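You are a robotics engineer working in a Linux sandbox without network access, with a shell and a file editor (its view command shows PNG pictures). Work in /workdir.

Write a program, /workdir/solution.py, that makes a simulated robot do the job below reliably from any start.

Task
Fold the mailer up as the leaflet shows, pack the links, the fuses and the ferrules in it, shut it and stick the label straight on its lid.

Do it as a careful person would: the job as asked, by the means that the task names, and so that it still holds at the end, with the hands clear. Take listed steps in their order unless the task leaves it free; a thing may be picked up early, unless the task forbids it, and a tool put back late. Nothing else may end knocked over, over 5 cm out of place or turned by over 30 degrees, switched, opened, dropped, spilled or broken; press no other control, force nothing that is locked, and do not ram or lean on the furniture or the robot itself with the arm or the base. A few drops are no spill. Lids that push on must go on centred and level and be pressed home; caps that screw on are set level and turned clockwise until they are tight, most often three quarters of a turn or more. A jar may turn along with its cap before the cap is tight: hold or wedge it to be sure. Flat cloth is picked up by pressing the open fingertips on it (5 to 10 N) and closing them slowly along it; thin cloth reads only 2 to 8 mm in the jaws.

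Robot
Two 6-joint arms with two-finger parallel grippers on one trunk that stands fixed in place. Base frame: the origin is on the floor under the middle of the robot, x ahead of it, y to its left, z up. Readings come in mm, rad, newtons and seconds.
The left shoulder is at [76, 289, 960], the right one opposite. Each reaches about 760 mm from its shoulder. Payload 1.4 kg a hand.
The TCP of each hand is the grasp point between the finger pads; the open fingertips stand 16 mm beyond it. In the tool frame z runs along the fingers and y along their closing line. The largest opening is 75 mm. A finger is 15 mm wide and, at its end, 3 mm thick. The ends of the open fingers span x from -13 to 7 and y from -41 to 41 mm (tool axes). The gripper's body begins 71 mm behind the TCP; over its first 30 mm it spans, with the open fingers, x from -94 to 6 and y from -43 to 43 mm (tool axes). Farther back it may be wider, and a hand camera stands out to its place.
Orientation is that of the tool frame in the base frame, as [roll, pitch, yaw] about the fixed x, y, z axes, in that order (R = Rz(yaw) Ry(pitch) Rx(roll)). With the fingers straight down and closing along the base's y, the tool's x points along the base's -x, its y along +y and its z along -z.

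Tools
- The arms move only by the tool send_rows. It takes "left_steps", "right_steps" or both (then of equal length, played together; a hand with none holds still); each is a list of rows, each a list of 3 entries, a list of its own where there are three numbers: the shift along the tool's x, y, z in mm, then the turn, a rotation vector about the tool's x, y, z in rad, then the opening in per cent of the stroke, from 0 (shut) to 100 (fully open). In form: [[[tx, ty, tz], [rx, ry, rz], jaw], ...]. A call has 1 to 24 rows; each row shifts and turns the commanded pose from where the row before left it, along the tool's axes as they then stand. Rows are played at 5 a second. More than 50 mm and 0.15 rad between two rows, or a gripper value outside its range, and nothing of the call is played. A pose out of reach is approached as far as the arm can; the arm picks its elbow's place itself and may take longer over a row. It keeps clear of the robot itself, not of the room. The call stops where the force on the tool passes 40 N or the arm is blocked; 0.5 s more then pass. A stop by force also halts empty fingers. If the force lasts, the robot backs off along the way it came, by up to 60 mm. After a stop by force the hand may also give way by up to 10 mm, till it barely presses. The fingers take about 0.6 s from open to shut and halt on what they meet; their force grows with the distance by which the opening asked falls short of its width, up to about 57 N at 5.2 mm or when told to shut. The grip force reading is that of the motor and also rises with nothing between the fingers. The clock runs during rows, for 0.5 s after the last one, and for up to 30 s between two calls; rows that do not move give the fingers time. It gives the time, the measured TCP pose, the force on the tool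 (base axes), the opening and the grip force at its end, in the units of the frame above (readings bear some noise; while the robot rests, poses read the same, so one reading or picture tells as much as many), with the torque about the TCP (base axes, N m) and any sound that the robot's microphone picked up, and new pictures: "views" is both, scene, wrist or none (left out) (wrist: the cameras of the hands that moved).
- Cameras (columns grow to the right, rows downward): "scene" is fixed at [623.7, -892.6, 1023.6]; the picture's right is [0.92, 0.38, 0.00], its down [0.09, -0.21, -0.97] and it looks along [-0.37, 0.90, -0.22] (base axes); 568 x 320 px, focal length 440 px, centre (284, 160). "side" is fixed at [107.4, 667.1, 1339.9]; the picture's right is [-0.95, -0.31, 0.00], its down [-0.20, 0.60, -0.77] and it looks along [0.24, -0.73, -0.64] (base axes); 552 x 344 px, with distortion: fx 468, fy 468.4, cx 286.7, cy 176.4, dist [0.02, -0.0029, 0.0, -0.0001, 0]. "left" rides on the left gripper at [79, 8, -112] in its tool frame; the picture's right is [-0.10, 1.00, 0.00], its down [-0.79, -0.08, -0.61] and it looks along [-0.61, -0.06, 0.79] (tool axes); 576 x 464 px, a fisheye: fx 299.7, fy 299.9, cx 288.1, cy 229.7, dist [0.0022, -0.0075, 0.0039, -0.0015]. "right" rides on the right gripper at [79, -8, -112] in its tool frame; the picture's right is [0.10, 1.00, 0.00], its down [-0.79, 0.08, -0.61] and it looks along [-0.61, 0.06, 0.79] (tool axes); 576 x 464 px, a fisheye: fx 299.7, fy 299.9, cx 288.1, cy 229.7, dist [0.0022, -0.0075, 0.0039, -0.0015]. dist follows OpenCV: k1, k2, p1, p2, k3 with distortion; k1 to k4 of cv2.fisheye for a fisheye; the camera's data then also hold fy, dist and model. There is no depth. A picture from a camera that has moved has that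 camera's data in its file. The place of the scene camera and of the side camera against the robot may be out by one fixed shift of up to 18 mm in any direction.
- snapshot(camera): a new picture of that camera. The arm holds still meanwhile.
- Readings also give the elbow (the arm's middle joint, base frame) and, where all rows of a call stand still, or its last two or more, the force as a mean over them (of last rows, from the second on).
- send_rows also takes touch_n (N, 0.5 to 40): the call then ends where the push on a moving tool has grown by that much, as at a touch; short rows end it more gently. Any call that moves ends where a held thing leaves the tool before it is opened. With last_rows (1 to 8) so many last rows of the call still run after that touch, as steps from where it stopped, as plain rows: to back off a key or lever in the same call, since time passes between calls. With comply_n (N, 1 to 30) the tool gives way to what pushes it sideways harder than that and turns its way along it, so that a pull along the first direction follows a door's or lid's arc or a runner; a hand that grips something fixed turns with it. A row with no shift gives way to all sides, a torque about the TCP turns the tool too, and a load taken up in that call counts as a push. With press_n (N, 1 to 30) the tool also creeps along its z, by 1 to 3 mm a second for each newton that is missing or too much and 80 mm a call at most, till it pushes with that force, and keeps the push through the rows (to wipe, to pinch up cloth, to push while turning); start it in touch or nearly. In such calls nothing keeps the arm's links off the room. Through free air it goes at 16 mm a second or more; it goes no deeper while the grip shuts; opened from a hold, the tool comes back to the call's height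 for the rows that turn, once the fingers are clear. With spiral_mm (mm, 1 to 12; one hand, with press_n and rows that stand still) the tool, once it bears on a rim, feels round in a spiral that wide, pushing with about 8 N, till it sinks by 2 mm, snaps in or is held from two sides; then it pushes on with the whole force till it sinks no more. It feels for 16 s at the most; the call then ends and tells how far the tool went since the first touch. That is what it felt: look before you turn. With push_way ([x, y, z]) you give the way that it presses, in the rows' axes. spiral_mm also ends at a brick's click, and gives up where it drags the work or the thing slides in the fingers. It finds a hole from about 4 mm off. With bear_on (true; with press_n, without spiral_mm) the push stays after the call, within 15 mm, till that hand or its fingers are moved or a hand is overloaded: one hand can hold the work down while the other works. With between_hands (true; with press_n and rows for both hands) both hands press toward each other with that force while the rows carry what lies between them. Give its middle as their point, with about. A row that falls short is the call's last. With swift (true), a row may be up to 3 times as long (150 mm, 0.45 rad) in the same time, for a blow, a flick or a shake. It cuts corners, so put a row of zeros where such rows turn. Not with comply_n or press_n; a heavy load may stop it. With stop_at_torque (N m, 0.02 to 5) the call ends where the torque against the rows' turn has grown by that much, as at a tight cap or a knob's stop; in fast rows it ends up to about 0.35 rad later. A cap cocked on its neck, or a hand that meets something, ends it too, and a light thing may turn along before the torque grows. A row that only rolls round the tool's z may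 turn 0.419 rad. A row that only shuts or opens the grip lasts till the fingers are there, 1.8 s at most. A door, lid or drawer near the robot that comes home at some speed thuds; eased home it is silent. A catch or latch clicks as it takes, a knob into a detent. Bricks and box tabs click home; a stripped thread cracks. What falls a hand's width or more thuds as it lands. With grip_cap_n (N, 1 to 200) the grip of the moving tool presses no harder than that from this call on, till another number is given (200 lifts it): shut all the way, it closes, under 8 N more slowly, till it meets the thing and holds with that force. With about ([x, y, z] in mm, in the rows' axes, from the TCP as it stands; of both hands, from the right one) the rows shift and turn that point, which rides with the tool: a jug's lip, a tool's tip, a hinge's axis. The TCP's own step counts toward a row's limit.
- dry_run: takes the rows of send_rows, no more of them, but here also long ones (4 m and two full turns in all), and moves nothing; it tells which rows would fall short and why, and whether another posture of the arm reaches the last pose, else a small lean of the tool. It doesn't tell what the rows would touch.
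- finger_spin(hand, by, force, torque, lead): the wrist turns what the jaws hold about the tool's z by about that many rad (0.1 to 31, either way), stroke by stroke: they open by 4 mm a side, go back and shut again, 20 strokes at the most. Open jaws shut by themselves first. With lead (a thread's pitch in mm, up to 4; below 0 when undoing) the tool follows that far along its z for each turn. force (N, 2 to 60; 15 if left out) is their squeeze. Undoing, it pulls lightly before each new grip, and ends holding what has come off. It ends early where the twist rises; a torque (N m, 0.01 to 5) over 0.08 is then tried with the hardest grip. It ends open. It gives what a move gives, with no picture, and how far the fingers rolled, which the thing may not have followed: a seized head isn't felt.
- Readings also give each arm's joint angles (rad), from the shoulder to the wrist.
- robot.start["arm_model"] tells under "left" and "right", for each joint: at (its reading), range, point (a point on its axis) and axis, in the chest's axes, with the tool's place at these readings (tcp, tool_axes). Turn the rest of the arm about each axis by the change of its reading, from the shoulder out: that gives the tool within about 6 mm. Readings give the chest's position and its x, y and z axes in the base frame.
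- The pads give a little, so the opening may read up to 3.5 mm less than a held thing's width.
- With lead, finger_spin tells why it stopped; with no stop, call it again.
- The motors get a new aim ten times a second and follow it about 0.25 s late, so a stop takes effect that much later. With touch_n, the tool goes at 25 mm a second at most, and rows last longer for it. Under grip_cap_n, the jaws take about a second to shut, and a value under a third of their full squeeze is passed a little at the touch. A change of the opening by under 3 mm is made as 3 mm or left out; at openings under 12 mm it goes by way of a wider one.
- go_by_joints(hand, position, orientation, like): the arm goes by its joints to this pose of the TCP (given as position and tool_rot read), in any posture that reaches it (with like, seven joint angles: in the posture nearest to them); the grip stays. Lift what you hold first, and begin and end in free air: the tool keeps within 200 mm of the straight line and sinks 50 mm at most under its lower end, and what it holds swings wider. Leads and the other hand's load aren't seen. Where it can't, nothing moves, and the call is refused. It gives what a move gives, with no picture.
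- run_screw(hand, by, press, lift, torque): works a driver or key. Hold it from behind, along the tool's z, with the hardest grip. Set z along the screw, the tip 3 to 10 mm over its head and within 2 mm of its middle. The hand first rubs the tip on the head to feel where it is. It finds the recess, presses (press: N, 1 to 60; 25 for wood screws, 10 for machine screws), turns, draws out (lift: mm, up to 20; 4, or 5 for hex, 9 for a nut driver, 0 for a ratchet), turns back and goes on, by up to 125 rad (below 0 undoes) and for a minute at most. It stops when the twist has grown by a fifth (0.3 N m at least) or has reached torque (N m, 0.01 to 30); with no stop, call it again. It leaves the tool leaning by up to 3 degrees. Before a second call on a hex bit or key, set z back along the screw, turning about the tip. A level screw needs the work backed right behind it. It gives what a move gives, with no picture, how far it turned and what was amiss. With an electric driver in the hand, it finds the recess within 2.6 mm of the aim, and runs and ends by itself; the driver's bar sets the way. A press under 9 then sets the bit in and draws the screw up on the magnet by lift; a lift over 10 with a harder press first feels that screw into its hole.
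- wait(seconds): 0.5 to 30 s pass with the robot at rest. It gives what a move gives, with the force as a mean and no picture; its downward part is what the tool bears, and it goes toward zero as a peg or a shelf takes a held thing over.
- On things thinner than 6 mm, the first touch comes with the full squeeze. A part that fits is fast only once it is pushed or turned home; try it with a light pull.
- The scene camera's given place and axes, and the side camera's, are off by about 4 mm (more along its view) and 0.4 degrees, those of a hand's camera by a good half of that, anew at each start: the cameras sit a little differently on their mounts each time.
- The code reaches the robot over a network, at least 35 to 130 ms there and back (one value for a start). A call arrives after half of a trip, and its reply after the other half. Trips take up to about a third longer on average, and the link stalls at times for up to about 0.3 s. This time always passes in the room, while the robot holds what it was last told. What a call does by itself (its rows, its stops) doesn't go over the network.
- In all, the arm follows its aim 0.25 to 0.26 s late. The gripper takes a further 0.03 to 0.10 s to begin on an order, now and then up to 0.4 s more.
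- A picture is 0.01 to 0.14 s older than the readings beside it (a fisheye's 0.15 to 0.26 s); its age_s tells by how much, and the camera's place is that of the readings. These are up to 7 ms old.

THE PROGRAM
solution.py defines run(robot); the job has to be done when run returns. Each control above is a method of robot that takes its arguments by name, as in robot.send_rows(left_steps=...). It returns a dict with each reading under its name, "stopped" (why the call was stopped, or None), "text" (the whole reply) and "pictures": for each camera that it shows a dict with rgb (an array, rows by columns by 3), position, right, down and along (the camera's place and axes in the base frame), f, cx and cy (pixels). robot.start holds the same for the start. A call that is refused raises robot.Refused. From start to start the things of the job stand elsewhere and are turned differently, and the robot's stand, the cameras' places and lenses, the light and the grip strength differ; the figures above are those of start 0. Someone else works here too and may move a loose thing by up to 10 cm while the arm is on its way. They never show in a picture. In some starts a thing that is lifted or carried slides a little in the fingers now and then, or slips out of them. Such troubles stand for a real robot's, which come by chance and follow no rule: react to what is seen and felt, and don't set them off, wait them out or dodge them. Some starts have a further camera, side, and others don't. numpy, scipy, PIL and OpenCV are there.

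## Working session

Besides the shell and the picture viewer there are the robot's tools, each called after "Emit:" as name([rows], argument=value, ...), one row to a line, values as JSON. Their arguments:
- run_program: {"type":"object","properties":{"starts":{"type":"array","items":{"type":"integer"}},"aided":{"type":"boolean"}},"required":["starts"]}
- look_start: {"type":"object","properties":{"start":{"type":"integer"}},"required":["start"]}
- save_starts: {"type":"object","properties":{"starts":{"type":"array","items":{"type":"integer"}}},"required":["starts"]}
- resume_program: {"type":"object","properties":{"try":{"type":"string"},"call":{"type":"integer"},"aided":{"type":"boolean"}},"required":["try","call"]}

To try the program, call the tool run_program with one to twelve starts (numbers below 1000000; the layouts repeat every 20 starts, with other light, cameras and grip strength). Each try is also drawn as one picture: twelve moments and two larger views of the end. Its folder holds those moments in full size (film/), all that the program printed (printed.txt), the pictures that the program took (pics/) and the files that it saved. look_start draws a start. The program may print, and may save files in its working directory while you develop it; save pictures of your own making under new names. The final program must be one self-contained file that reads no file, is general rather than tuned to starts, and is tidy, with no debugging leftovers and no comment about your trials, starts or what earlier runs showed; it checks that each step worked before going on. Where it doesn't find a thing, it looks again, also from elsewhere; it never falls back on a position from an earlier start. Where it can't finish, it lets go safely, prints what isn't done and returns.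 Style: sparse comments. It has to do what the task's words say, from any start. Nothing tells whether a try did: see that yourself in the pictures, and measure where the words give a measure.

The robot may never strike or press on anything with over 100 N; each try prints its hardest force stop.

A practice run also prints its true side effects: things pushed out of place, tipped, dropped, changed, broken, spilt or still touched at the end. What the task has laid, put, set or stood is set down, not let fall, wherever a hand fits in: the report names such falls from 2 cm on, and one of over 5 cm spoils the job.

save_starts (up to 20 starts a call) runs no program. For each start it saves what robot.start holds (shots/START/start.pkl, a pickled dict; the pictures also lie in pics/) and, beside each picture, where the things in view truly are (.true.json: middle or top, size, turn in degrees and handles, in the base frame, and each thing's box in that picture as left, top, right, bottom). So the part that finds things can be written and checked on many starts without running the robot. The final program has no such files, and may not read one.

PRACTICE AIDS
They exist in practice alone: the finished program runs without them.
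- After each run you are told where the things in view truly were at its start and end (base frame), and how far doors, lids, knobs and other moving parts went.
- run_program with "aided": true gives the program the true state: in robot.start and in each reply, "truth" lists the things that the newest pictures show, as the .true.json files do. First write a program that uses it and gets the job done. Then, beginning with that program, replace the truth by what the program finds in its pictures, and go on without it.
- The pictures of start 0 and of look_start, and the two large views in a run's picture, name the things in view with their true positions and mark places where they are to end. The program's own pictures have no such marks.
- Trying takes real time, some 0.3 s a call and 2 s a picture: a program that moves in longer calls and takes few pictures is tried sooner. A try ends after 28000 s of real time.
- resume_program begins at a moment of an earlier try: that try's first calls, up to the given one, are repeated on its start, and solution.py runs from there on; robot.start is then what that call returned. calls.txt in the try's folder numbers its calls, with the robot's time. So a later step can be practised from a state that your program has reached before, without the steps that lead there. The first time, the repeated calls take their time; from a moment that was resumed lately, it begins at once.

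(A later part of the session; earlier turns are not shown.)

```bash
cd /workdir && cat src/e_fold.py; cat src/x_dev.py 2>/dev/null || ls src
```

```text
# ----------------------------------------------------------------- holding

def hold(hand, u, v, back=0, out=40, cam=90, jaw=0, press=20):
    """Presses the card on the table."""
    def at(z, **changes):
        return hand.way((u, v, z), back, out, cam, jaw, **changes)
    hand.approach(at(60), at(22))
    hand.move(at(12), at(0, step=4), at(1, force=(0, 0, -press)))


def let_go(hand, up=60):
    way = hand.aim
    hand.reach(way.but(load=NO_LOAD), way.moved(UP * up))


def rest(hand, z=150):
    return hand.way((-20, 190, z), 10, 30, 120)


def withdraw(hand):
    """From wherever it is, the hand sets down a carton, lets go and backs away."""
    if hand.aim.jaw == 0 and hand.arm.width > 30:
        with suppress(Trouble):
            hand.move(hand.aim.moved(UP * (5 - hand.place(hand.aim)[2]), 5), touch_n=8)
    way = hand.aim.but(load=NO_LOAD, jaw=0 if hand.keeps else min(max(hand.aim.jaw, hand.arm.width + 30), 75), step=15)
    out = way.drawn_back(np.clip((110 - hand.place(way)[2]) * 1.3, 30, 120))
    _, v, z = hand.place(out)
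    hand.move(way.but(jaw=hand.aim.jaw), way, way, leeway=70)
    hand.reach(out, hand.shifted(out, (0, max(215 - v, 0), max(150 - z, 0))), rest(hand), leeway=70)


def grip_front_wall(hand, press=20):
    def at(jaw, **changes):
        return hand.way((-51.5, 32, 51), 0, 48, 90, jaw, **changes)
    hand.approach(hand.way((-50, 130, 140), 5, 40, 100, 44), at(44).drawn_back(50))
    hand.move(at(44, step=10), at(0), at(0), at(0), grip_cap_n=200)
    if hand.arm.width > 6:
        raise Trouble('the front wall is not between the fingers')
    hand.move(at(0, force=(0, 0, -press)))


def free_front_wall(hand):
    way = hand.aim.but(load=NO_LOAD)
    hand.move(way, way.but(jaw=40), way.but(jaw=44))
    hand.reach(hand.aim.drawn_back(60), rest(hand))


def lies_at(job, goal, within=7):
    off = gap(job.box, goal)
    return norm(off[:2]) < within and abs(off[5]) < within / 160


def drag(job, goal):
    """Both hands press on the card, each where it has most room, and slide it to the goal."""
    us, v = ((-85, -30, 30, 85, 158), 102) if abs(job.sight.angles).max() < 7 else ((25,), 180)

    def ways(z, **changes):
        def amiss(way):
            return max(abs(T[0, 3] - 395) for T in (way.T, goal @ inv(job.box) @ way.T))
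        return {name: min((hand.way((u, v, z), 0, 14, **changes) for u in us), key=amiss) for name, hand in job.hands.items()}

    def pull(to):
        """Tells whether the card followed."""
        before, paths = job.box, {}
        slides = {name: (job.aim(name), to @ inv(before) @ job.aim(name).T) for name in HANDS}
        shifts = {name: end[:3, 3] - way.T[:3, 3] for name, (way, end) in slides.items()}
        rows = max(map(norm, shifts.values())) / 9
        for name, (way, end) in slides.items():
            pulling = way.pushing(shifts[name] / max(norm(shifts[name]), 8) * 3.5)
            paths[name] = [pulling, pulling.but(T=end, step=max(norm(shifts[name]), 1) / rows), way.but(T=end)]
        job.move(paths)
        job.sight.put(blend(before, to, 0.9))
        job.look(slid=15)
        return norm(gap(before, job.box) * (1, 1, 1, 0, 0, 150)) > 0.5 * norm(shifts[LEFT])
    if lies_at(job, goal):
        return
    job.move(together(ways(100), ways(30)), free=True)
    job.look()
    job.move(together(ways(12), ways(0, step=4), ways(1.4, force=(0, 0, -7))))
    via = job.detour(goal)
    if via is not None:
        pull(via)
    for _ in range(3):
        if lies_at(job, goal) or not pull(goal):
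            break
    job.move({name: [job.aim(name).but(load=NO_LOAD), job.aim(name).moved(UP * 70)] for name in HANDS}, free=True)
    job.look()


def slide(hand, goal):
    """Moves the box by the wall that the hand holds."""
    job, load = hand.job, hand.aim.load
    for _ in range(3):
        if lies_at(job, goal):
            break
        ways = {name: job.aim(name).but(load=NO_LOAD, step=12) for name in HANDS}
        job.move({name: [way, way.but(T=goal @ inv(job.box) @ way.T)] for name, way in ways.items()})
        job.sight.put(goal)
        job.look(slid=15)
    hand.move(hand.aim.but(T=hand.arm.tip(), load=load))


def together(*stages):
    return {name: [stage[name] for stage in stages] for name in HANDS}


# ------------------------------------------------------ front and back wall

STANDS = 85


def pin(hand, hinge, toward, length, to=60, press=9, follow=0.5, **lean):
    """Raises a flat panel by pushing on its far edge toward its crease."""
    holder, key, r = hand.other, 'out' if toward[1] else 'back', length + 2
    at, held = hand.flap(hinge, toward, **lean), holder.aim

    def arc(a, press, radius=r, n=-1.4, push=1.5, step=7):
        return at(a, radius, n, push, press, step=step, **{key: lean.get(key, 0) + follow * max(a - 8, 0)})
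    hand.reach(at(0, r + 12, 30), at(0, r + 12, 14))
    hand.move(at(0, r + 12, 4, step=10), at(0, r + 12, -2.4, step=2.5), at(0, r + 12, -1.4, -6))
    hand.job.move({hand.name: [at(0, r + 1, -1.4, -5.5, 3, step=2.5)] + [at(0, r, -1.4, -5.5, press * f) for f in (0.6, 0.8, 1)],
                   holder.name: [held] * 4 + [held.pushing(hand.vector(np.r_[toward, 0]) * 3.5)]})
    rising = zip(np.linspace(10, to, 4)[1:], (press, press * 0.8, press * 0.6))
    hand.move(arc(0, press, push=0), arc(10, press, step=5), *[arc(a, p) for a, p in rising])
    hand.job.move({hand.name: [arc(to, 0), arc(to, 0, length + 25, 10, 0, 10)], holder.name: [held]})


def hold_side(hand):
    if not hand.aim.load.any():
        hold(hand, -5, 155, out=41, jaw=68, press=30)


def take_ear(hand):
    """Raises the back ear and takes it as a handle."""
    job, holder, ear = hand.job, hand.other, hand.name + ' back ear'
    if job.angles[ear] < 15:
        job.move({hand.name: [hand.way((84, 141, 90), 4, 2)], holder.name: [holder.way((88, 30, 90), 10, 40, 150)]}, free=True)
        hold(holder, 88, 30, 10, 40, 150)
        for _ in range(3):
            pin(hand, (84, 79.9), (0, 1), 47, to=50, back=4, out=2)
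            job.look({ear: 22})
            if job.angles[ear] > 14:
                break
        let_go(holder)
        job.need(ear, 14)
    if job.angles['front wall'] < 12:
        hold(holder, -73, 60, -5, 36, 102, press=18)
    else:
        hold_side(holder)
    at = hand.flap((92, 79.9), (0, 1), out=45, back=-24, step=8, jaw=40, pad=1)
    hand.reach(at(0, 62, 45, step=20), at(0, 62, 20))
    hand.move(at(0, 60, 3), at(0, 44, 2, step=5))
    hand.move(*[at(a, r, -1.4, 1.5) for a, r in ((14, 41), (30, 37), (45, 32), (45, 26))],
              at(45, 26, -1.4, jaw=3), *[at(45, 26, jaw=0)] * 3, grip_cap_n=35)
    return hand.aim.but(T=hand.arm.tip())


def crease_walls(hand):
    """By the ear the card is tipped up round the front crease, and then the back wall round its own."""
    job, holder = hand.job, hand.other
    grip = take_ear(hand)

    def lifted(u, a, push=0.0):
        return hand.turned(grip, (u, 0, 0), (0, -1, 0), a).but(step=12).pushing(hand.vector(forth(a)) * push)
    if job.angles['front wall'] < 12:
        hand.move(*[lifted(-51.5, a, 1.5) for a in (15, 30, 45, 57)])
        job.wait(6)
        hand.move(lifted(-51.5, 42, 0.5), lifted(-51.5, 28))
        holder.move(holder.aim.but(load=NO_LOAD), holder.shifted(holder.aim, (-10, 25, 50)))
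        job.move({hand.name: [lifted(-51.5, 14), grip], holder.name: [holder.way((-60, 140, 80), 0, 45, 95)]})
        job.look({'front wall': 26, hand.name + ' back ear': 42})
        hold_side(holder)
    hand.move(*[lifted(51.5, a, 0.5) for a in (15, 30, 45, 65)])
    job.wait(5)
    down = lifted(51.5, 27)
    hand.move(lifted(51.5, 42, 0.5), down, down.but(jaw=30))
    hand.reach(hand.aim.drawn_back(50), hand.way((120, 185, 150), 20, 55))
    job.look({'back wall': 28, hand.name + ' back ear': 24})


def overfold(hand, at, end):
    """Card springs far back, so a wall is pressed well past upright and kept there a while."""
    hand.move(*[at(a, step=8).pushing(hand.vector((-0.2 * end, 0, -1)) * press) for a, press in ((146, 8.5), (154, 14))])
    hand.job.wait(8)


def raise_back_wall(hand):
    job = hand.job
    hold_side(hand.other)
    flap = hand.flap((51.5, 0), (1, 0), along=48, step=15)

    def at(a, r=57, out=45, push=0, **changes):
        return flap(a, r, -4, push, out=out, back=np.interp(a, (35, 80, 115, 140), (30, 0, 0, -16)), **changes)
    start = job.need('back wall', 15)
    arc = ((45, 183, 64, 1), (65, 174, 64, 1), (80, 155, 60, 1), (100, 130, 50, 1.5), (120, 108, 45, 1.8))
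    hand.reach(at(start + 12, 190, 58, along=125), at(start - 14, 188, 62, along=108))
    hand.move(at(start - 14, 188, 64), at(start, 187, 64, 0.5), *[at(*stage) for stage in arc if stage[0] > start + 5],
              at(130, 80, 45, 2.5, step=8), at(140, 57, 45, 3.6, step=8))
    overfold(hand, at, 1)
    hand.move(at(136, 62), at(118, 100, 50), at(98, 135, 60), at(74, 140, 60))
    hand.reach(at(66, 140, 60, along=160), rest(hand))
    let_go(hand.other)
    hand.other.reach(rest(hand.other))
    job.look({'back wall': 88, 'left back ear': -20, 'right back ear': -20})
    job.need('back wall', STANDS)


def raise_front_wall(hand):
    """The finger's face takes the wall's raised edge and carries it round."""
    job = hand.job
    hold_side(hand.other)
    start = job.need('front wall', 8)
    flap = hand.flap((-51.5, -35), (-1, 0), cam=90, step=7)
    deep = min(71 * sind(start), 15)
    half = 2 + 0.156 * deep

    def on_edge(a, push=2.5, press=4, away=0, **changes):
        back = np.interp(a, (20, 55), (2, 14))
        w = a + back
        r, n = (71 - deep * sind(w) + half * cosd(w), -1.4 - deep * cosd(w) - half * sind(w)) if w < 99 else (71 - deep, -4)
        return flap(a, r + away, n, push, press * np.clip((69 - w) / 60, 0, 1), back=back, out=np.interp(a, (15, 50), (0, 22)), **changes)

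    def at(a, push=0, step=10):
        return flap(a, 57, -4, push, along=10, back=8, out=25, step=step)
    first = on_edge(start, 0, 0, 10)
    hand.reach(hand.way((-30, 200, 130), 0, 20, 130), hand.way((-110, 150, 110), 2, 0, 90), first.moved(UP * (30 + deep), 25))
    hand.move(first.moved(UP * 5, 10), first.but(step=2.5), on_edge(start, 0, 2, 1, step=2.5),
              *[on_edge(a) for a in (start + 1, 35, 50, 70, 90) if a > start], at(100, 2.7), at(118, 2.8), at(140, 3.4))
    overfold(hand, at, -1)
    hand.move(*[at(a) for a in (140, 120, 100, 80, 70)])
    hand.reach(hand.shifted(at(68), (0, 0, 70)), hand.way((-70, 130, 140), 5, 30, 100), rest(hand))
    let_go(hand.other)
    hand.other.reach(rest(hand.other))
    job.look({'front wall': 88, 'left front ear': -15, 'right front ear': -15})
    job.need('front wall', STANDS - 2)


# ---------------------------------------------------------------- the sides

# Per ear angle: the hand's lean, the way it leans (0 outward, 90 to the front) and its camera's way.
BACK_EAR = ((0, 28, 50, 75, 100, 125, 155), (46, 51, 54, 56, 55, 48, 47), (2, 22, 36, 50, 58, 78, 90),
            (180, 188, 195, 193, 185, 180, 180))
FRONT_EAR = ((0, 30, 60, 90, 125, 155), (45, 45, 45, 45, 45, 45), (26, 13, 6, 3, -2, -5), (90, 90, 88, 86, 85, 85))


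def behind_flap(hand, hinge, end, angle, r, z, table, push=0, gap=5, step=9):
    """The fingertip behind a flap that swings about an upright crease at the back (end 1) or front (-1)."""
    lean, way, cam = (np.interp(angle, table[0], row) for row in table[1:])
    radial, ahead = np.array([-end * sind(angle), cosd(angle), 0]), np.array([-end * cosd(angle), -sind(angle), 0])
    return hand.way(np.r_[hinge, z] + radial * r - ahead * gap, atand(tand(lean) * sind(way)),
                    atand(tand(lean) * cosd(way)), cam, force=ahead * push, step=step)


def fold_ear(hand, end, low):
    """A wall that nothing holds tips over unless its ear is pushed at the very foot."""
    job = hand.job
    name = f"{hand.name} {'back' if end > 0 else 'front'} ear"

    def at(e, r=31, push=0, gap=5):
        z = np.interp(e, (-5, 10, 40, 90), (8, 4, 4, 7)) if low else 15
        way = behind_flap(hand, (51.5 * end, 79.9), end, e, r, z, BACK_EAR if end > 0 else FRONT_EAR, push, gap)
        return way.pushing(-UP * push * low * np.interp(e, (0, 15, 40, 80), (0, 2, 2, 0)))
    arc = ((-12, 36), (0, 36), (20, 36), (40, 35), (60, 33), (80, 31), (100, 30), (120, 30), (138, 30), (152, 30))
    for more in (0, 0.7, 1.4):
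        start = job.angles[name]
        if start > 80:
            break
        first = at(start, 38, gap=22 - 0.3 * min(start, 0))
        hand.reach(hand.shifted(first, (0, 50, 65), 25), hand.shifted(first, (0, 32, 20)))
        hand.move(hand.shifted(first, (0, 0, 4), 8),
                  *[at(e, r, 1 + more, np.interp(e, (0, 90, 150), (5, 2, -2))) for e, r in arc if e > start - 5])
        job.wait(8)
        hand.reach(at(130), at(100), at(75), hand.shifted(at(75), (0, 30, 10)), hand.shifted(at(75), (0, 60, 70)))
        job.look({'back wall': job.angles['back wall'] - 5, name: 94} if low else {name: 94})
    job.need(name, 78, 112)


def trim_back_wall(hand, goal=86.5):
    """Short of upright the ear is in the side wall's way, past upright the wing; a touch on the wing sets it."""
    job = hand.job
    at = hand.flap((51.5, 0), (1, 0), out=58, along=112, step=10)
    beyond = {1: 1.5, -1: 1.5}
    for _ in range(4):
        start = job.angles['back wall']
        if abs(start - goal) <= 2.3:
            return
        way = 1 if start < goal else -1
        gap = -8.5 if way > 0 else 22
        near = at(start - 5 * way, 112, gap - 4 * way)
        clear = [hand.shifted(near, (0, 55, 25)), hand.shifted(near, (-50, 80, 45))]
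        hand.reach(*clear[::-1])
        hand.move(near, at(goal + beyond[way] * way, 112, gap, 0.3 * way, step=5))
        hand.reach(near, *clear)
        job.look({'back wall': goal})
        beyond[way] += (goal - job.angles['back wall']) * way
    job.need('back wall', 82, 90)


def across(a):
    return np.array([0, cosd(a), sind(a)])


def on_inner_wall(outer, top, inner, r):
    """A point on the inner wall's back, r from its crease, and the way to push it on."""
    a = outer + top + inner
    return (0, 83.1, 0) + 71.1 * across(outer) + 6.9 * across(outer + top) + r * across(a) - 1.4 * across(a + 90), across(a + 90)


def stand_side(hand):
    """Lifts the inner wall's edge, gets a finger under it and carries it up and in, the outer wall following."""
    job, side = hand.job, hand.name

    def under(outer, top, inner, depth, lean, back, push=1):
        a = max(outer + top + inner, 99 - lean)
        p = on_inner_wall(outer, top, inner, 69)[0] - depth * across(a) - 2 * across(a + 90)
        return hand.way(p, back, lean, force=across(a + 90) * push, step=8)
    hand.reach(hand.way((-25, 239, 90), 0, 2))
    pin(hand, (-25, 159), (0, 1), 69, to=68, press=11, follow=0.35, out=2)
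    job.look({side + ' inner wall': 25})
    raised = job.need(side + ' inner wall', 10, 60)
    depth = min(69 * sind(raised), 20)
    first = under(0, 0, raised, depth, 25, 0, 0)
    hand.move(*[hand.shifted(first, (0, v, z), step) for v, z, step in ((25, 30, 20), (12, 3, 10), (10, -1, 3), (1, -1, 3))])
    hand.move(under(2, 8, raised + 10, depth, 30, 5), under(12, 10, raised + 15, 22, 32, 15), under(30, 10, raised + 12, 25, 35, 25),
              under(55, 8, raised + 8, 27, 35, 30), under(80, 8, raised + 8, 27, 32, 30), under(92, 10, raised + 10, 27, 30, 30))
    job.sight.assume({side + ' wall top': 10}, True)
    job.look({side + ' outer wall': 85, side + ' inner wall': 46})
    job.need(side + ' outer wall', 65)


PALM = (6, 0, -88)
LATCHED = {'front ear': 89.5, 'back ear': 89.5, 'outer wall': 89.6, 'wall top': 92, 'inner wall': 87.5}


def astride(hand, v, z, jaw, down=0, roll=0, pry=0):
    """The fingers on both sides of the side wall, the palm on its rim, the inner fingertip prying outward."""
    way = hand.turned(hand.way((24, v, z), 43, 0, jaw=jaw, step=5), (0, v, 76), (1, 0, 0), roll)
    return way.pushing(hand.vector((0, -1.5 * (down > 0) - pry, -down)), PALM).pushing(hand.vector((0, pry, 0)))


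def roll_side(hand):
    """One finger keeps the outer wall upright while the other rolls the inner wall over and down."""
    def one(a, lean, jaw):
        p, ahead = on_inner_wall(92, 12, a - 104, 42)
        return hand.way(p + (9, 0, 0), 39, lean, 180, jaw, -1, ahead * 2.5, 8)

    def two(a, r, z, u, press=1.5):
        p = (u, 81, 78) + r * across(a) - 1.4 * across(a + 90)
        d = (u, 82, z) - p
        return hand.way(p, 42, atand(-d[2] / d[1]), 180, min(75, norm(d)), -1, across(a + 90) * 2.3 - (0, press, 0), 7)
    hand.move(one(146, 8, 0), *[one(148, 8, jaw) for jaw in (15, 30, 45, 60, 75)], one(160, 28, 75))
    hand.move(two(170, 42, 60, 14), two(185, 43, 58, 16), two(205, 45, 51, 19), two(232, 45, 40, 22), two(248, 45, 33, 23, 2),
              astride(hand, 78.5, 22, 16, 2), astride(hand, 77.5, 19, 16, 7), astride(hand, 77.5, 19, 16, 7))


def latch_side(hand):
    """The tab is pried outward over its narrow slot while the palm's pressure on the rim rises, eases and rises."""
    job = hand.job
    job.heard = ''
    v = hand.local(PALM)[1]
    for pry in (11, 14, 18, 9, 16) * 3:
        sweeps = (((16, 7, 7, 0), (16, 22, 8, 0), (16, 22, 10, pry / 2), (16, 22, 12, pry)),
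                  ((16, 22, 12, pry), (16, 13, 12, pry), (16, 6, 12, pry), (16, 25, 12, pry), (16, 25, 12, pry / 2)),
                  ((16, 25, 12, pry / 2), (20, 24, 12, 0), (23, 8, 10, 0), (23, 24, 10, 0)))
        for stages in sweeps:
            if 'click' not in job.heard:
                hand.move(*[astride(hand, v, 17, *step) for a, b in zip(stages, stages[1:]) for step in np.linspace(a, b, 7)])
    hand.move(*[astride(hand, v + 2, 16, 26, 25, 3)] * 6, astride(hand, v, 21, 30), astride(hand, v, 32, 44))
    hand.reach(hand.shifted(astride(hand, 79.7, 32, 44), (-15, 0, 80), 15))
    if 'click' not in job.heard:
        raise Trouble(f'the {hand.name} tab did not click home')
    job.sight.assume({f'{hand.name} {name}': angle for name, angle in LATCHED.items()}, True)


def fold_side(hand, first):
    hand.reach(hand.way((20, 200, 130), 5, 40))
    fold_ear(hand, 1, first)
    fold_ear(hand, -1, False)
    if first:
        trim_back_wall(hand)
    hand.reach(hand.way((-10, 210, 130), 5, 20, 135))
    stand_side(hand)
    roll_side(hand)
    latch_side(hand)
    hand.approach(rest(hand))
a_math.py
b_motion.py
c_card.py
d_sight.py
e_fold.py
f_pack.py
g_run.py
```

```bash
cd /workdir && cat src/d_sight.py
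```

```text
# ------------------------------------------------------------------ seeing

def corners(*spans):
    return np.stack(np.meshgrid(*[np.linspace(a, b, 3) for a, b in spans]), -1).reshape(-1, 3)


def grid(xs, ys, z=0.0):
    return np.stack(np.meshgrid(np.arange(*xs), np.arange(*ys), [float(z)]), -1).reshape(-1, 3)


def gripper_parts(width):
    """Convex parts of a gripper in its tool frame."""
    profile = ((16, 3, -5), (0, 6, -14), (-14, 9, -24), (-34, 17, -42), (-52, 25, -66), (-62, 25, -94))
    parts = [np.vstack([corners((x, 6), (s * width / 2, s * (width / 2 + y)), (z, z)) for z, y, x in profile[k:k + 4]])
             for s in (1, -1) for k in (0, 2)]
    return parts + [corners((-94, 8), (-46, 46), (-95, -58)), corners((-94, -60), (-62, 62), (-95, -70)),
                    corners((-76, -12), (-32, 32), (-210, -95)), corners((-20, 96), (-20, 20), (-130, -106))]


class View:
    """A hand camera's picture, with the joint angles it was taken at."""

    def __init__(self, arm, picture, arms):
        self.arm, self.lens = arm, picture
        self.q = inverse(arm.hand, camera_pose(picture) @ inv(arm.mount))[0] - arm.slack() - FLEX * arm.torque(arm.aim)
        self.jitter = np.zeros(6)
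        self.shaky = 1 + norm(arm.aim.load[:3]) / 9 + 3 * (self.q[2] < 0.7)
        self.rgb = cv2.GaussianBlur(picture['rgb'].astype(np.float32), (0, 0), 0.7)
        self.free = self.room_before_grippers(arms)
        if arm.white is None:
            arm.white = self.table_colour()
        self.rgb /= arm.white
        self.light = self.rgb.mean(2)
        self.tint = self.rgb[..., 0] - self.rgb[..., 2]
        self.brown = self.tint / (3 * self.light + 12)

    def joints(self):
        return self.q + self.arm.bias(self.q) + self.jitter

    def camera(self):
        return forward(self.arm.hand, self.joints()) @ self.arm.mount @ twist(self.arm.error[12:])

    def pixels(self, P):
        """Projects points that are given in the camera's frame."""
        lens = self.lens
        r = np.hypot(P[..., 0], P[..., 1]) + 1e-9
        a = np.minimum(np.arctan2(r, P[..., 2]), 1.5)
        scale = a * np.polyval(np.r_[lens['dist'][::-1], 1], a * a) / r
        return P[..., :2] * scale[..., None] * (lens['f'], lens['fy']) + (lens['cx'], lens['cy'])

    def room_before_grippers(self, arms):
        """For each pixel, how far the view is free of both grippers and of the lens's rim."""
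        rows, columns = np.indices(self.rgb.shape[:2])
        radius = np.hypot(columns - self.lens['cx'], rows - self.lens['cy'])
        free = np.where(radius < 1.02 * self.lens['f'], 1e4, 0).astype(np.float32)
        for arm in arms:
            into = inv(self.camera()) @ arm.tip() @ TO_TCP
            for part in gripper_parts(arm.width)[:-1 if arm is self.arm else None]:
                P = apply(into, part)
                P = P[P[:, 2] > 0]
                if len(P):
                    hull = cv2.convexHull(self.pixels(P).astype(np.int32))
                    free = np.minimum(free, cv2.fillConvexPoly(free.copy(), hull, float(norm(P, axis=1).min())))
        return cv2.erode(free, np.ones((9, 9), np.uint8), borderValue=0)

    def table_colour(self):
        """The table is the least brown of what lies in its plane."""
        at = self.pixels(apply(inv(self.camera()), grid((280, 620, 8), (-420, 420, 8), TABLE)))
        colours = self.rgb[tuple(at[self.at(self.free, at) > 1e3].astype(int).T[::-1])]
        colours = colours[np.argsort(colours[:, 0] / (colours[:, 2] + 1))]
        colour = np.median(colours[len(colours) // 8:len(colours) * 3 // 8], 0)
        return colour / colour.mean()

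    @staticmethod
    def at(image, p):
        return map_coordinates(image, (p[..., 1], p[..., 0]), order=1)

    def cardness(self, p):
        return np.clip((self.at(self.brown, p) - 0.045) / 0.04, 0, 1)


CREASES = list(PANELS)[1:]


def carried_by(name):
    return [] if name == 'bottom' else [name] + carried_by(PANELS[name].parent)


CARRIES = np.array([[crease in carried_by(name) for crease in CREASES] for name in PANELS])


def side_lines(outline):
    """Each side's start, its step to the next corner and its outward normal."""
    P = np.array(outline, float)
    D = np.roll(P, -1, 0) - P
    N = D[:, ::-1] * (1, -1) / norm(D, axis=1)[:, None]
    return P, D, N * np.sign(np.sum((P - P.mean(0)) * N, 1))[:, None]


def outline_samples(step=6):
    """Points round every panel: panel, the crease that they lie on (or -1), place and outward normal."""
    samples = []
    for index, (name, panel) in enumerate(PANELS.items()):
        for start, side, normal in zip(*side_lines(panel.outline)):
            count = int(norm(side) / step)
            for p in start + np.outer((np.arange(count) + 0.5) / max(count, 1), side):
                on = [k for k, crease in enumerate(CREASES) if name in (crease, PANELS[crease].parent)
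                      and abs((p - PANELS[crease].hinge) @ PANELS[crease].axis[::-1]) < 0.1]
                notch_or_tab = not on and (abs(p[1]) < 15 and p[0] < 0 or abs(p[0]) < 14 and abs(p[1]) > 220)
                if not notch_or_tab:
                    samples.append((index, on[0] if on else -1, np.r_[p, 0], np.r_[normal, 0]))
    return [np.array(column) for column in zip(*samples)]


def face_samples(step=16):
    P = grid((-116, 290, step), (-224, 230, step))
    inside = [(index, p) for index, (N, reach) in enumerate(FENCES) for p in P[(P[:, :2] @ N.T < reach - 3).all(1)]]
    return [np.array(column) for column in zip(*inside)]


FENCES = [(N, np.sum(P * N, 1)) for P, _, N in (side_lines(panel.outline) for panel in PANELS.values())]
EDGE_PANEL, EDGE_CREASE, EDGE_AT, EDGE_OUT = outline_samples()
FACE_PANEL, FACE_AT = face_samples()


def each(frames, P, point=1):
    return np.einsum('nij,nj->ni', frames[:, :3, :3], P) + point * frames[:, :3, 3]


def first_card(frames, eye, rays):
    """How far each ray goes before it meets a panel."""
    nearest = np.full(len(rays), np.inf)
    for frame, (N, reach) in zip(frames, FENCES):
        start, way = apply(inv(frame), eye), rays @ frame[:3, :3]
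        far = -start[2] / (way[:, 2] + 1e-12)
        hit = (far > 0) & ((start[:2] + far[:, None] * way[:, :2]) @ N.T < reach).all(1)
        nearest[hit] = np.minimum(nearest, far)[hit]
    return nearest


def turn_about(points, ways):
    return np.hstack([np.cross(points, ways), ways])


class Edges:
    """The card's edges as one view should show them, and how each moves with every unknown."""

    def __init__(self, view, frames, angles, only=None):
        self.view = view
        camera = view.camera()
        eye, into = camera[:3, 3], inv(camera)
        keep = np.r_[abs(angles) > 30, True][EDGE_CREASE] & (True if only is None else CARRIES[EDGE_PANEL, only])
        panel = EDGE_PANEL[keep]
        P, out, face = each(frames[panel], EDGE_AT[keep]), each(frames[panel], EDGE_OUT[keep], 0), frames[panel, :3, 2]
        along = np.cross(out, face)
        aside = np.cross(P - eye, along)
        slant = norm(aside, axis=1) / norm(P - eye, axis=1)
        aside *= (np.sign(np.sum(aside * out, 1)) / norm(aside, axis=1))[:, None]
        P = P + face * HALF_CARD * np.sign(np.sum(face * aside, 1))[:, None]
        rays = P + 2.5 * aside - eye
        far = norm(rays, axis=1)
        behind = first_card(frames, eye, rays / far[:, None])
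        Q = apply(into, P)
        at = view.pixels(Q)
        seen = (behind > far - 4) & (slant > 0.3) & (view.at(view.free, at) > far)
        self.panel, self.far, self.inner, self.at = panel[seen], far[seen], np.isfinite(behind[seen]), at[seen]
        P, Q, along, aside = P[seen], Q[seen], along[seen], aside[seen]
        slopes = np.stack([view.pixels(Q + 0.1 * way) - self.at for way in camera[:3, :3]], 2) * 10
        normal = np.einsum('nij,nj->ni', slopes, along)[:, ::-1] * (1, -1)
        pull = np.einsum('ni,nij->nj', normal, slopes)
        scale = (np.sign(np.sum(pull * aside, 1)) / norm(normal, axis=1))[:, None]
        self.normal, pull = normal * scale, pull * scale
        self.per_mm = norm(pull, axis=1)
        self.wrench = np.hstack([pull, np.cross(P, pull)])

    def match(self, spread):
        """Looks across each edge, spread pixels wide: gives where it lies and how well it shows."""
        view = self.view
        reach = int(min(2.2 * spread.max(initial=1), 36)) + 4
        steps = np.arange(-reach, reach + 1.0)
        line = self.at[:, None] + steps[:, None] * self.normal[:, None]
        light, tint, card = view.at(view.light, line), view.at(view.tint, line), view.cardness(line)
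        free = view.at(view.free, line) > self.far[:, None]
        change = np.hypot(light[:, 2:] - light[:, :-2], tint[:, 2:] - tint[:, :-2]) / (light[:, 1:-1] + 10)
        before, here, after = change[:, 1:-3], change[:, 2:-2], change[:, 3:-1]
        inside = np.maximum(card[:, :-6], card[:, 2:-4])
        outside = np.where(self.inner[:, None], card[:, 6:], 1 - card[:, 6:])
        shown = np.clip((here - 0.04) / 0.1, 0, 1) * inside * outside * free[:, 3:-3] * (here >= np.maximum(before, after))
        shown *= np.exp(-0.5 * (steps[3:-3] / spread[:, None]) ** 2)
        best = (np.arange(len(line)), (shown * (1 + np.minimum(here, 0.5))).argmax(1))
        fine = 0.5 * (before - after)[best] / np.minimum((before - 2 * here + after)[best], -1e-6)
        self.bare = 1 - card[:, :reach + 1].max(1)
        return steps[3:-3][best[1]] + np.clip(fine, -0.5, 0.5), shown[best]


class Sight:
    """Fits the mailer's place, its creases' angles and both arms' errors to pictures."""

    ARM_DOUBT = np.r_[[0.045] * 6, [0.014] * 6, [1.6] * 3, [0.003] * 3]
    ARM_DRIFT = np.r_[[0.0012] * 6, [0.0] * 12]
    JITTER = np.array([1.5, 1.5, 2, 2, 2, 4]) * 1e-3

    def __init__(self, arms):
        self.arms = list(arms)
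        self.place = np.zeros(3)
        self.angles = np.zeros(len(CREASES))
        self.firm = np.zeros(len(CREASES), bool)
        self.arm_errors = np.zeros(36)
        self.arm_doubt = block_diag(*[self.first_doubt(arm.hand) for arm in self.arms])

    def first_doubt(self, hand):
        """The joints' errors go together such that the tool lies only some millimetres off."""
        T, points, turns = chain(hand, JOINT_MIDDLE)
        slopes = np.pad(np.cross(turns, T[:3, 3] - points).T, ((0, 0), (0, 12))) / [[3], [5], [3]]
        return np.linalg.inv(np.diag(self.ARM_DOUBT ** -2) + slopes.T @ slopes)

    def box(self):
        return flat(*self.place[:2], TABLE + HALF_CARD, self.place[2])

    def put(self, box):
        self.place = np.r_[box[:2, 3], yaw_of(box)]

    def assume(self, angles, firm=False):
        for name, angle in angles.items():
            self.angles[CREASES.index(name)], self.firm[CREASES.index(name)] = angle, firm

    def frames(self):
        frames = panel_frames(dict(zip(CREASES, self.angles)))
        return self.box() @ np.array([frames[name] for name in PANELS])

    def slopes(self, edges, frames):
        """Pixels across each edge for a change of the place, the creases, the view's arm and its joints."""
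        view = edges.view
        hinges = np.array([np.r_[PANELS[name].hinge, 0] for name in CREASES])
        ways = np.array([np.r_[PANELS[name].axis, 0] for name in CREASES])
        creases = turn_about(each(frames[1:], hinges), each(frames[1:], ways, 0)) * math.radians(1)
        place = np.vstack([np.eye(2, 6), turn_about(self.box()[:3, 3], UP)])
        camera = view.camera()
        mount = np.vstack([np.hstack([camera[:3, :3].T, np.zeros((3, 3))]), turn_about(camera[:3, 3], camera[:3, :3].T)])
        joints = -edges.wrench @ turn_about(*chain(view.arm.hand, view.joints())[1:]).T
        arm = np.hstack([joints, joints * (view.q - JOINT_MIDDLE), -edges.wrench @ mount.T])
        arms = [arm * (other is view.arm) for other in self.arms]
        return np.hstack([edges.wrench @ place.T, edges.wrench @ creases.T * CARRIES[edges.panel], *arms]), joints

    def state(self, views):
        return np.hstack([self.place, self.angles] + [arm.error for arm in self.arms] + [view.jitter for view in views])

    def restore(self, views, state):
        self.place, self.angles, *rest = np.split(state.copy(), np.cumsum([3, len(CREASES), 18, 18] + [6] * len(views)))
        for arm, error in zip(self.arms, rest):
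            arm.error = error
        for view, jitter in zip(views, rest[2:]):
            view.jitter = jitter

    def refine(self, views, spread, rounds=7):
        """Gauss-Newton from the present state toward the edges, which are sought in ever narrower bands."""
        doubt = block_diag(np.diag(spread ** 2), self.arm_doubt, *[np.diag((self.JITTER * view.shaky) ** 2) for view in views])
        known, mean = np.linalg.inv(doubt), self.state(views)
        mean[len(spread):] = np.r_[self.arm_errors, np.zeros(6 * len(views))]
        for turn in range(rounds):
            frames, state = self.frames(), self.state(views)
            slopes, misses, trust, bands = [], [], [], []
            for k, view in enumerate(views):
                edges = Edges(view, frames, self.angles)
                J, joints = self.slopes(edges, frames)
                J = np.hstack([J] + [joints * (k == n) for n in range(len(views))])
                noise = np.hypot(0.5, np.where(edges.inner, 1.3, 0.5) * edges.per_mm)
                band = np.hypot(1.5 * noise, np.sqrt(np.sum(J @ doubt * J, 1)) * 1.5 * 0.6 ** turn)
                miss, shown = edges.match(band)
                slopes.append(J / noise[:, None])
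                misses.append(miss / noise)
                trust.append(np.minimum(2 * shown, 1) / 6)
                bands.append(np.maximum(band / noise / 3, 1.2))
            J, miss, trust, band = map(np.concatenate, (slopes, misses, trust, bands))
            step = np.zeros(len(state))
            for _ in range(4):
                weight = trust / band ** 2 / (1 + ((miss - J @ step) / band) ** 2)
                total = known + J.T @ (J * weight[:, None])
                step = np.linalg.solve(total, J.T @ (weight * miss) + known @ (mean - state))
            self.restore(views, state + step)
        self.doubt = np.linalg.inv(total)

    def settle(self):
        """What the last fit told about the arms is kept for the next."""
        arms = slice(3 + len(CREASES), 39 + len(CREASES))
        self.arm_errors = np.hstack([arm.error for arm in self.arms])
        self.arm_doubt = self.doubt[arms, arms] + np.diag(np.tile(self.ARM_DRIFT, 2) ** 2)

    def support(self, views, only=None, turn=0.0):
        """How well the edges show, or only those that one crease carries, give or take a turn of it."""
        frames, total, count = self.frames(), 0.0, 0
        for view in views:
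            edges = Edges(view, frames, self.angles, only)
            play = abs(self.slopes(edges, frames)[0][:, 3 + only]) * turn if turn else 0
            shown = edges.match(np.hypot(np.hypot(1, 1.2 * edges.per_mm), play))[1]
            total += np.sum(shown - np.where(edges.inner, 0.25, 0.4) - edges.bare)
            count += len(shown)
        return total, count

    def fit(self, views):
        """How well the mailer fits the pictures, up to 0.5."""
        total, count = self.support(views)
        return total / (count + 20)

    def swing(self, views, crease):
        """Tries a crease's whole range."""
        name = CREASES[crease]
        tried = np.arange(-42 if 'ear' in name else -6, 94 if name == 'lid' else 113 if 'wing' in name else 125, 3.0)
        scores = -0.03 * abs(tried - self.angles[crease])
        for k, self.angles[crease] in enumerate(tried):
            scores[k] += self.support(views, crease, 1.5)[0]
        self.angles[crease] = tried[scores.argmax()]

    def track(self, views, expected, slid):
        """Follows the mailer; the creases in expected may stand anywhere, the others about as before."""
        moved = [CREASES.index(name) for name in expected]
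        self.assume(expected)
        spread = np.r_[slid, slid, slid / 170, np.select([self.firm, abs(self.angles) > 4], [0.1, 3], 1)]
        if moved:
            spread[3:][moved] = 20
            self.refine(views, spread, 5)
            self.assume(expected)
            for crease in moved:
                self.swing(views, crease)
            spread[3:][moved] = 4
        self.refine(views, spread)
        return self.fit(views)

    def follow(self, views, expected, slid):
        """Tracks the mailer, or else seeks it all round; tells how well it fits."""
        self.assume(expected)
        start = self.state(views)
        fit = self.track(views, expected, slid)
        if fit < 0.25:
            near = self.state(views)
            self.restore(views, start)
            self.shift(views, 112, 28)
            far = self.track(views, expected, 14)
            if far < max(fit + 0.1, 0.2):
                self.restore(views, near if fit > 0.05 else start)
                return fit
            fit = far
        self.settle()
        return fit

    def shift(self, views, far, turn):
        """Tries places all round for the one where most of the card's faces fall on brown."""
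        P = apply(inv(self.box()), each(self.frames()[FACE_PANEL], FACE_AT))
        for step in (14, 5):
            shifts = grid((-far, far + 1, step), (-far, far + 1, step))[:, None]
            tried = []
            for yaw in self.place[2] + np.radians(np.arange(-turn, turn + 0.1, step / 2)):
                moved = apply(flat(*self.place[:2], TABLE + HALF_CARD, yaw), P) + shifts
                score = sum(self.brownness(view, moved).sum(1) for view in views)
                tried.append((score.max(), *(self.place[:2] + shifts[score.argmax(), 0, :2]), yaw))
            self.place, far, turn = np.array(max(tried)[1:]), 15, 7.5

    @staticmethod
    def brownness(view, P):
        """1 where a point falls on brown, -1 where it falls on something else, 0 where it is hidden."""
        Q = apply(inv(view.camera()), P)
        at = view.pixels(Q)
        return (2 * view.cardness(at) - 1) * (view.at(view.free, at) > norm(Q, axis=-1))


CLEAR, FAINT = 0.47, 0.2
CARTON = np.array([76.0, 46.0, 16.0])
BOARD = TABLE + 9
PRINTED = 27.0
COLOURS = {'links': 2, 'fuses': 0, 'ferrules': 1}
LABEL = np.array([75.0, 55.0])
FEEDER_TOP = TABLE + 75
ANYWHERE = grid((275, 720, 7), (-600, 600, 7))
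NEARBY = grid((-42, 43, 6), (-42, 43, 6))
OUTWARD = np.repeat([(-1, 0, 0), (0, -1, 0), (1, 0, 0), (0, 1, 0)], 7, 0)


def tone_at(view, tone, P):
    Q = apply(inv(view.camera()), P)
    at = view.pixels(Q)
    return np.where(view.at(view.free, at) > norm(Q, axis=-1), view.at(tone, at), 0.5)


def border(size, *grows):
    """Points round a rectangle, at given distances outside it."""
    P = OUTWARD + np.cross(UP, OUTWARD) * np.tile(np.linspace(-0.86, 0.86, 7), 4)[:, None]
    return np.vstack([P * (size[0] / 2 + grow, size[1] / 2 + grow, 0) for grow in grows])


def best_fit(view, pattern, frame, shifts, turns):
    """A pattern lists tones and the points where they should be high; gives the pose that suits it best, and how well."""
    tried = []
    for turn in np.radians(turns):
        score = sum(tone_at(view, tone, apply(frame, shifts[:, None] + P @ rot(UP * turn).T)).mean(1) for tone, P in pattern)
        tried.append((score.max() - len(pattern) + 1, *shifts[score.argmax()], turn))
    score, *place = max(tried)
    return frame @ flat(*place), score


def polish(view, pattern, frame, steps=(3, 1.2, 0.5)):
    for step in steps:
        span = (-3 * step, 3.1 * step, step)
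        frame, score = best_fit(view, pattern, frame, grid(span, span), np.arange(*span))
    return frame, score


def find_patch(view, tone, size, plane, places, turn=90):
    """The pose of the rectangle in the plane in which the tone is high, and how clearly it shows (up to 1)."""
    pattern = (tone, border(size, -2, -5, -11)), (1 - tone, border(size, 2, 6))
    places = places[tone_at(view, tone, apply(plane, places)) > 0.7]
    if not len(places):
        return None, 0
    return polish(view, pattern, best_fit(view, pattern, plane, places[::len(places) // 1500 + 1], np.arange(-turn, turn, 15))[0])


def without_print(view, tone):
    size = 2 * int(np.clip(700 / (view.camera()[2, 3] - BOARD - CARTON[2]), 3, 8)) + 1
    return cv2.GaussianBlur(cv2.morphologyEx(tone.astype(np.float32), cv2.MORPH_CLOSE, np.ones((size, size))), (0, 0), 1)


def colour_tone(view, name):
    own, others = view.rgb[..., COLOURS[name]], np.delete(view.rgb, COLOURS[name], 2).max(2)
    return without_print(view, np.clip(((own - others) / (own + others + 15) - (0.22 if name == 'fuses' else 0.04)) / 0.12, 0, 1))


def fit_carton(view, tones, carton):
    """A carton has its own colour but for a strip of black print along its top; also tells if wood lies round it."""
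    own, wood, plain, printed = tones
    rim, half = border(CARTON, 0), UP * CARTON[2] / 2
    rays = apply(inv(carton), view.camera()[:3, 3]) - rim
    facing = np.sum(rays * OUTWARD, 1) / norm(rays, axis=1)
    coloured = np.vstack([border((CARTON[0], PRINTED), -2, -5) + half + (0, (PRINTED - CARTON[1]) / 2, 0)]
                         + [rim[facing > 0.25] + half * k for k in (-0.7, 0, 0.7)])
    strip = border((CARTON[0], CARTON[1] - PRINTED), -3, -7) + half + (0, PRINTED / 2, 0)
    around = border(CARTON, 2, 5) - half * np.tile(np.sign(facing), 2)[:, None]
    pattern = (own + 0.25 * plain, coloured), (0.5 + 0.25 * plain * (1 + printed), strip), (wood + 0.85 * plain, around)
    carton, score = polish(view, pattern, carton)
    return carton, score, tone_at(view, wood, apply(carton, around)).mean() > 0.3


def find_carton(view, name, before=None):
    """Looks on the board's level, and on the table's where no board shows round the carton."""
    own = colour_tone(view, name)
    wood = np.clip((view.brown - 0.05) / 0.06, 0, 1) * (1 - own)
    printed = without_print(view, np.clip(5 - 5.5 * view.light / (without_print(view, view.light) + 1), 0, 1))
    tones = own, wood, 1 - own - wood, printed
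    places = ANYWHERE if before is None else ANYWHERE[norm(ANYWHERE[:, :2] - before[:2, 3], axis=1) < 125]
    for ground in (BOARD, TABLE):
        patch = find_patch(view, own, (CARTON[0], PRINTED), pose(UP * (ground + CARTON[2])), places)[0]
        if patch is None:
            return None, 0
        guesses = [patch @ flat(0, 0, 0, turn) @ pose((0, (CARTON[1] - PRINTED) / 2, -CARTON[2] / 2)) for turn in (0, math.pi)]
        if before is not None:
            guesses.append(flat(*before[:2, 3], ground + CARTON[2] / 2, yaw_of(before)))
        carton, score, on_wood = max((fit_carton(view, tones, guess) for guess in guesses), key=lambda fit: fit[1])
        if on_wood:
            break
    return carton, score


def fit_label(view, white, tone, *where):
    """The label's pose, how clearly it and its print show, and how dark its surroundings are beside it."""
    label, score = find_patch(view, tone, LABEL, *where)
    if label is None:
        return None, 0, 0
    face = apply(label, grid((-30, 31, 2), (-20, 21, 2)))
    ink = tone_at(view, 1.5 - view.rgb.min(2) / (white + 1), face).mean() - 0.5
    light = white / (np.median(tone_at(view, white, face)) + 1)
    label = polish(view, ((light, border(LABEL, -1)), (1 - light, border(LABEL, 1))), label, (0.8, 0.3))[0]
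    return label, score * np.clip(ink / 0.04, 0, 1), 1 - np.percentile(tone_at(view, light, apply(label, border(LABEL, 5))), 30)


def find_label(view):
    """Looks for it on the dark feeder, in full light and in shade."""
    white = without_print(view, view.rgb.min(2))
    fits = [fit_label(view, white, np.clip(2.5 * white / bright - 1, 0, 1), pose(UP * FEEDER_TOP), ANYWHERE[ANYWHERE[:, 0] < 620])
            for bright in np.percentile(white, 99.7) * np.array([1, 0.72, 0.5])]
    return max(((label, score * min(dark / 0.55, 1)) for label, score, dark in fits), key=lambda fit: fit[1])


def label_near(view, near):
    """How far the label is turned from a pose in whose plane it should lie; None where it is not there."""
    white = without_print(view, view.rgb.min(2))
    bright = np.percentile(tone_at(view, white, apply(near, NEARBY * (0.6, 0.4, 0))), 85)
    plain = without_print(view, np.clip((0.14 - view.brown) / 0.05, 0, 1))
    label, score, _ = fit_label(view, white, np.clip(4 * white / bright - 2.4, 0, 1) * plain, near, NEARBY, 45)
    return yaw_of(inv(near) @ label) if score > CLEAR else None


def find_thing(view, name, before=None):
    return find_label(view) if name == 'label' else find_carton(view, name, before)
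```

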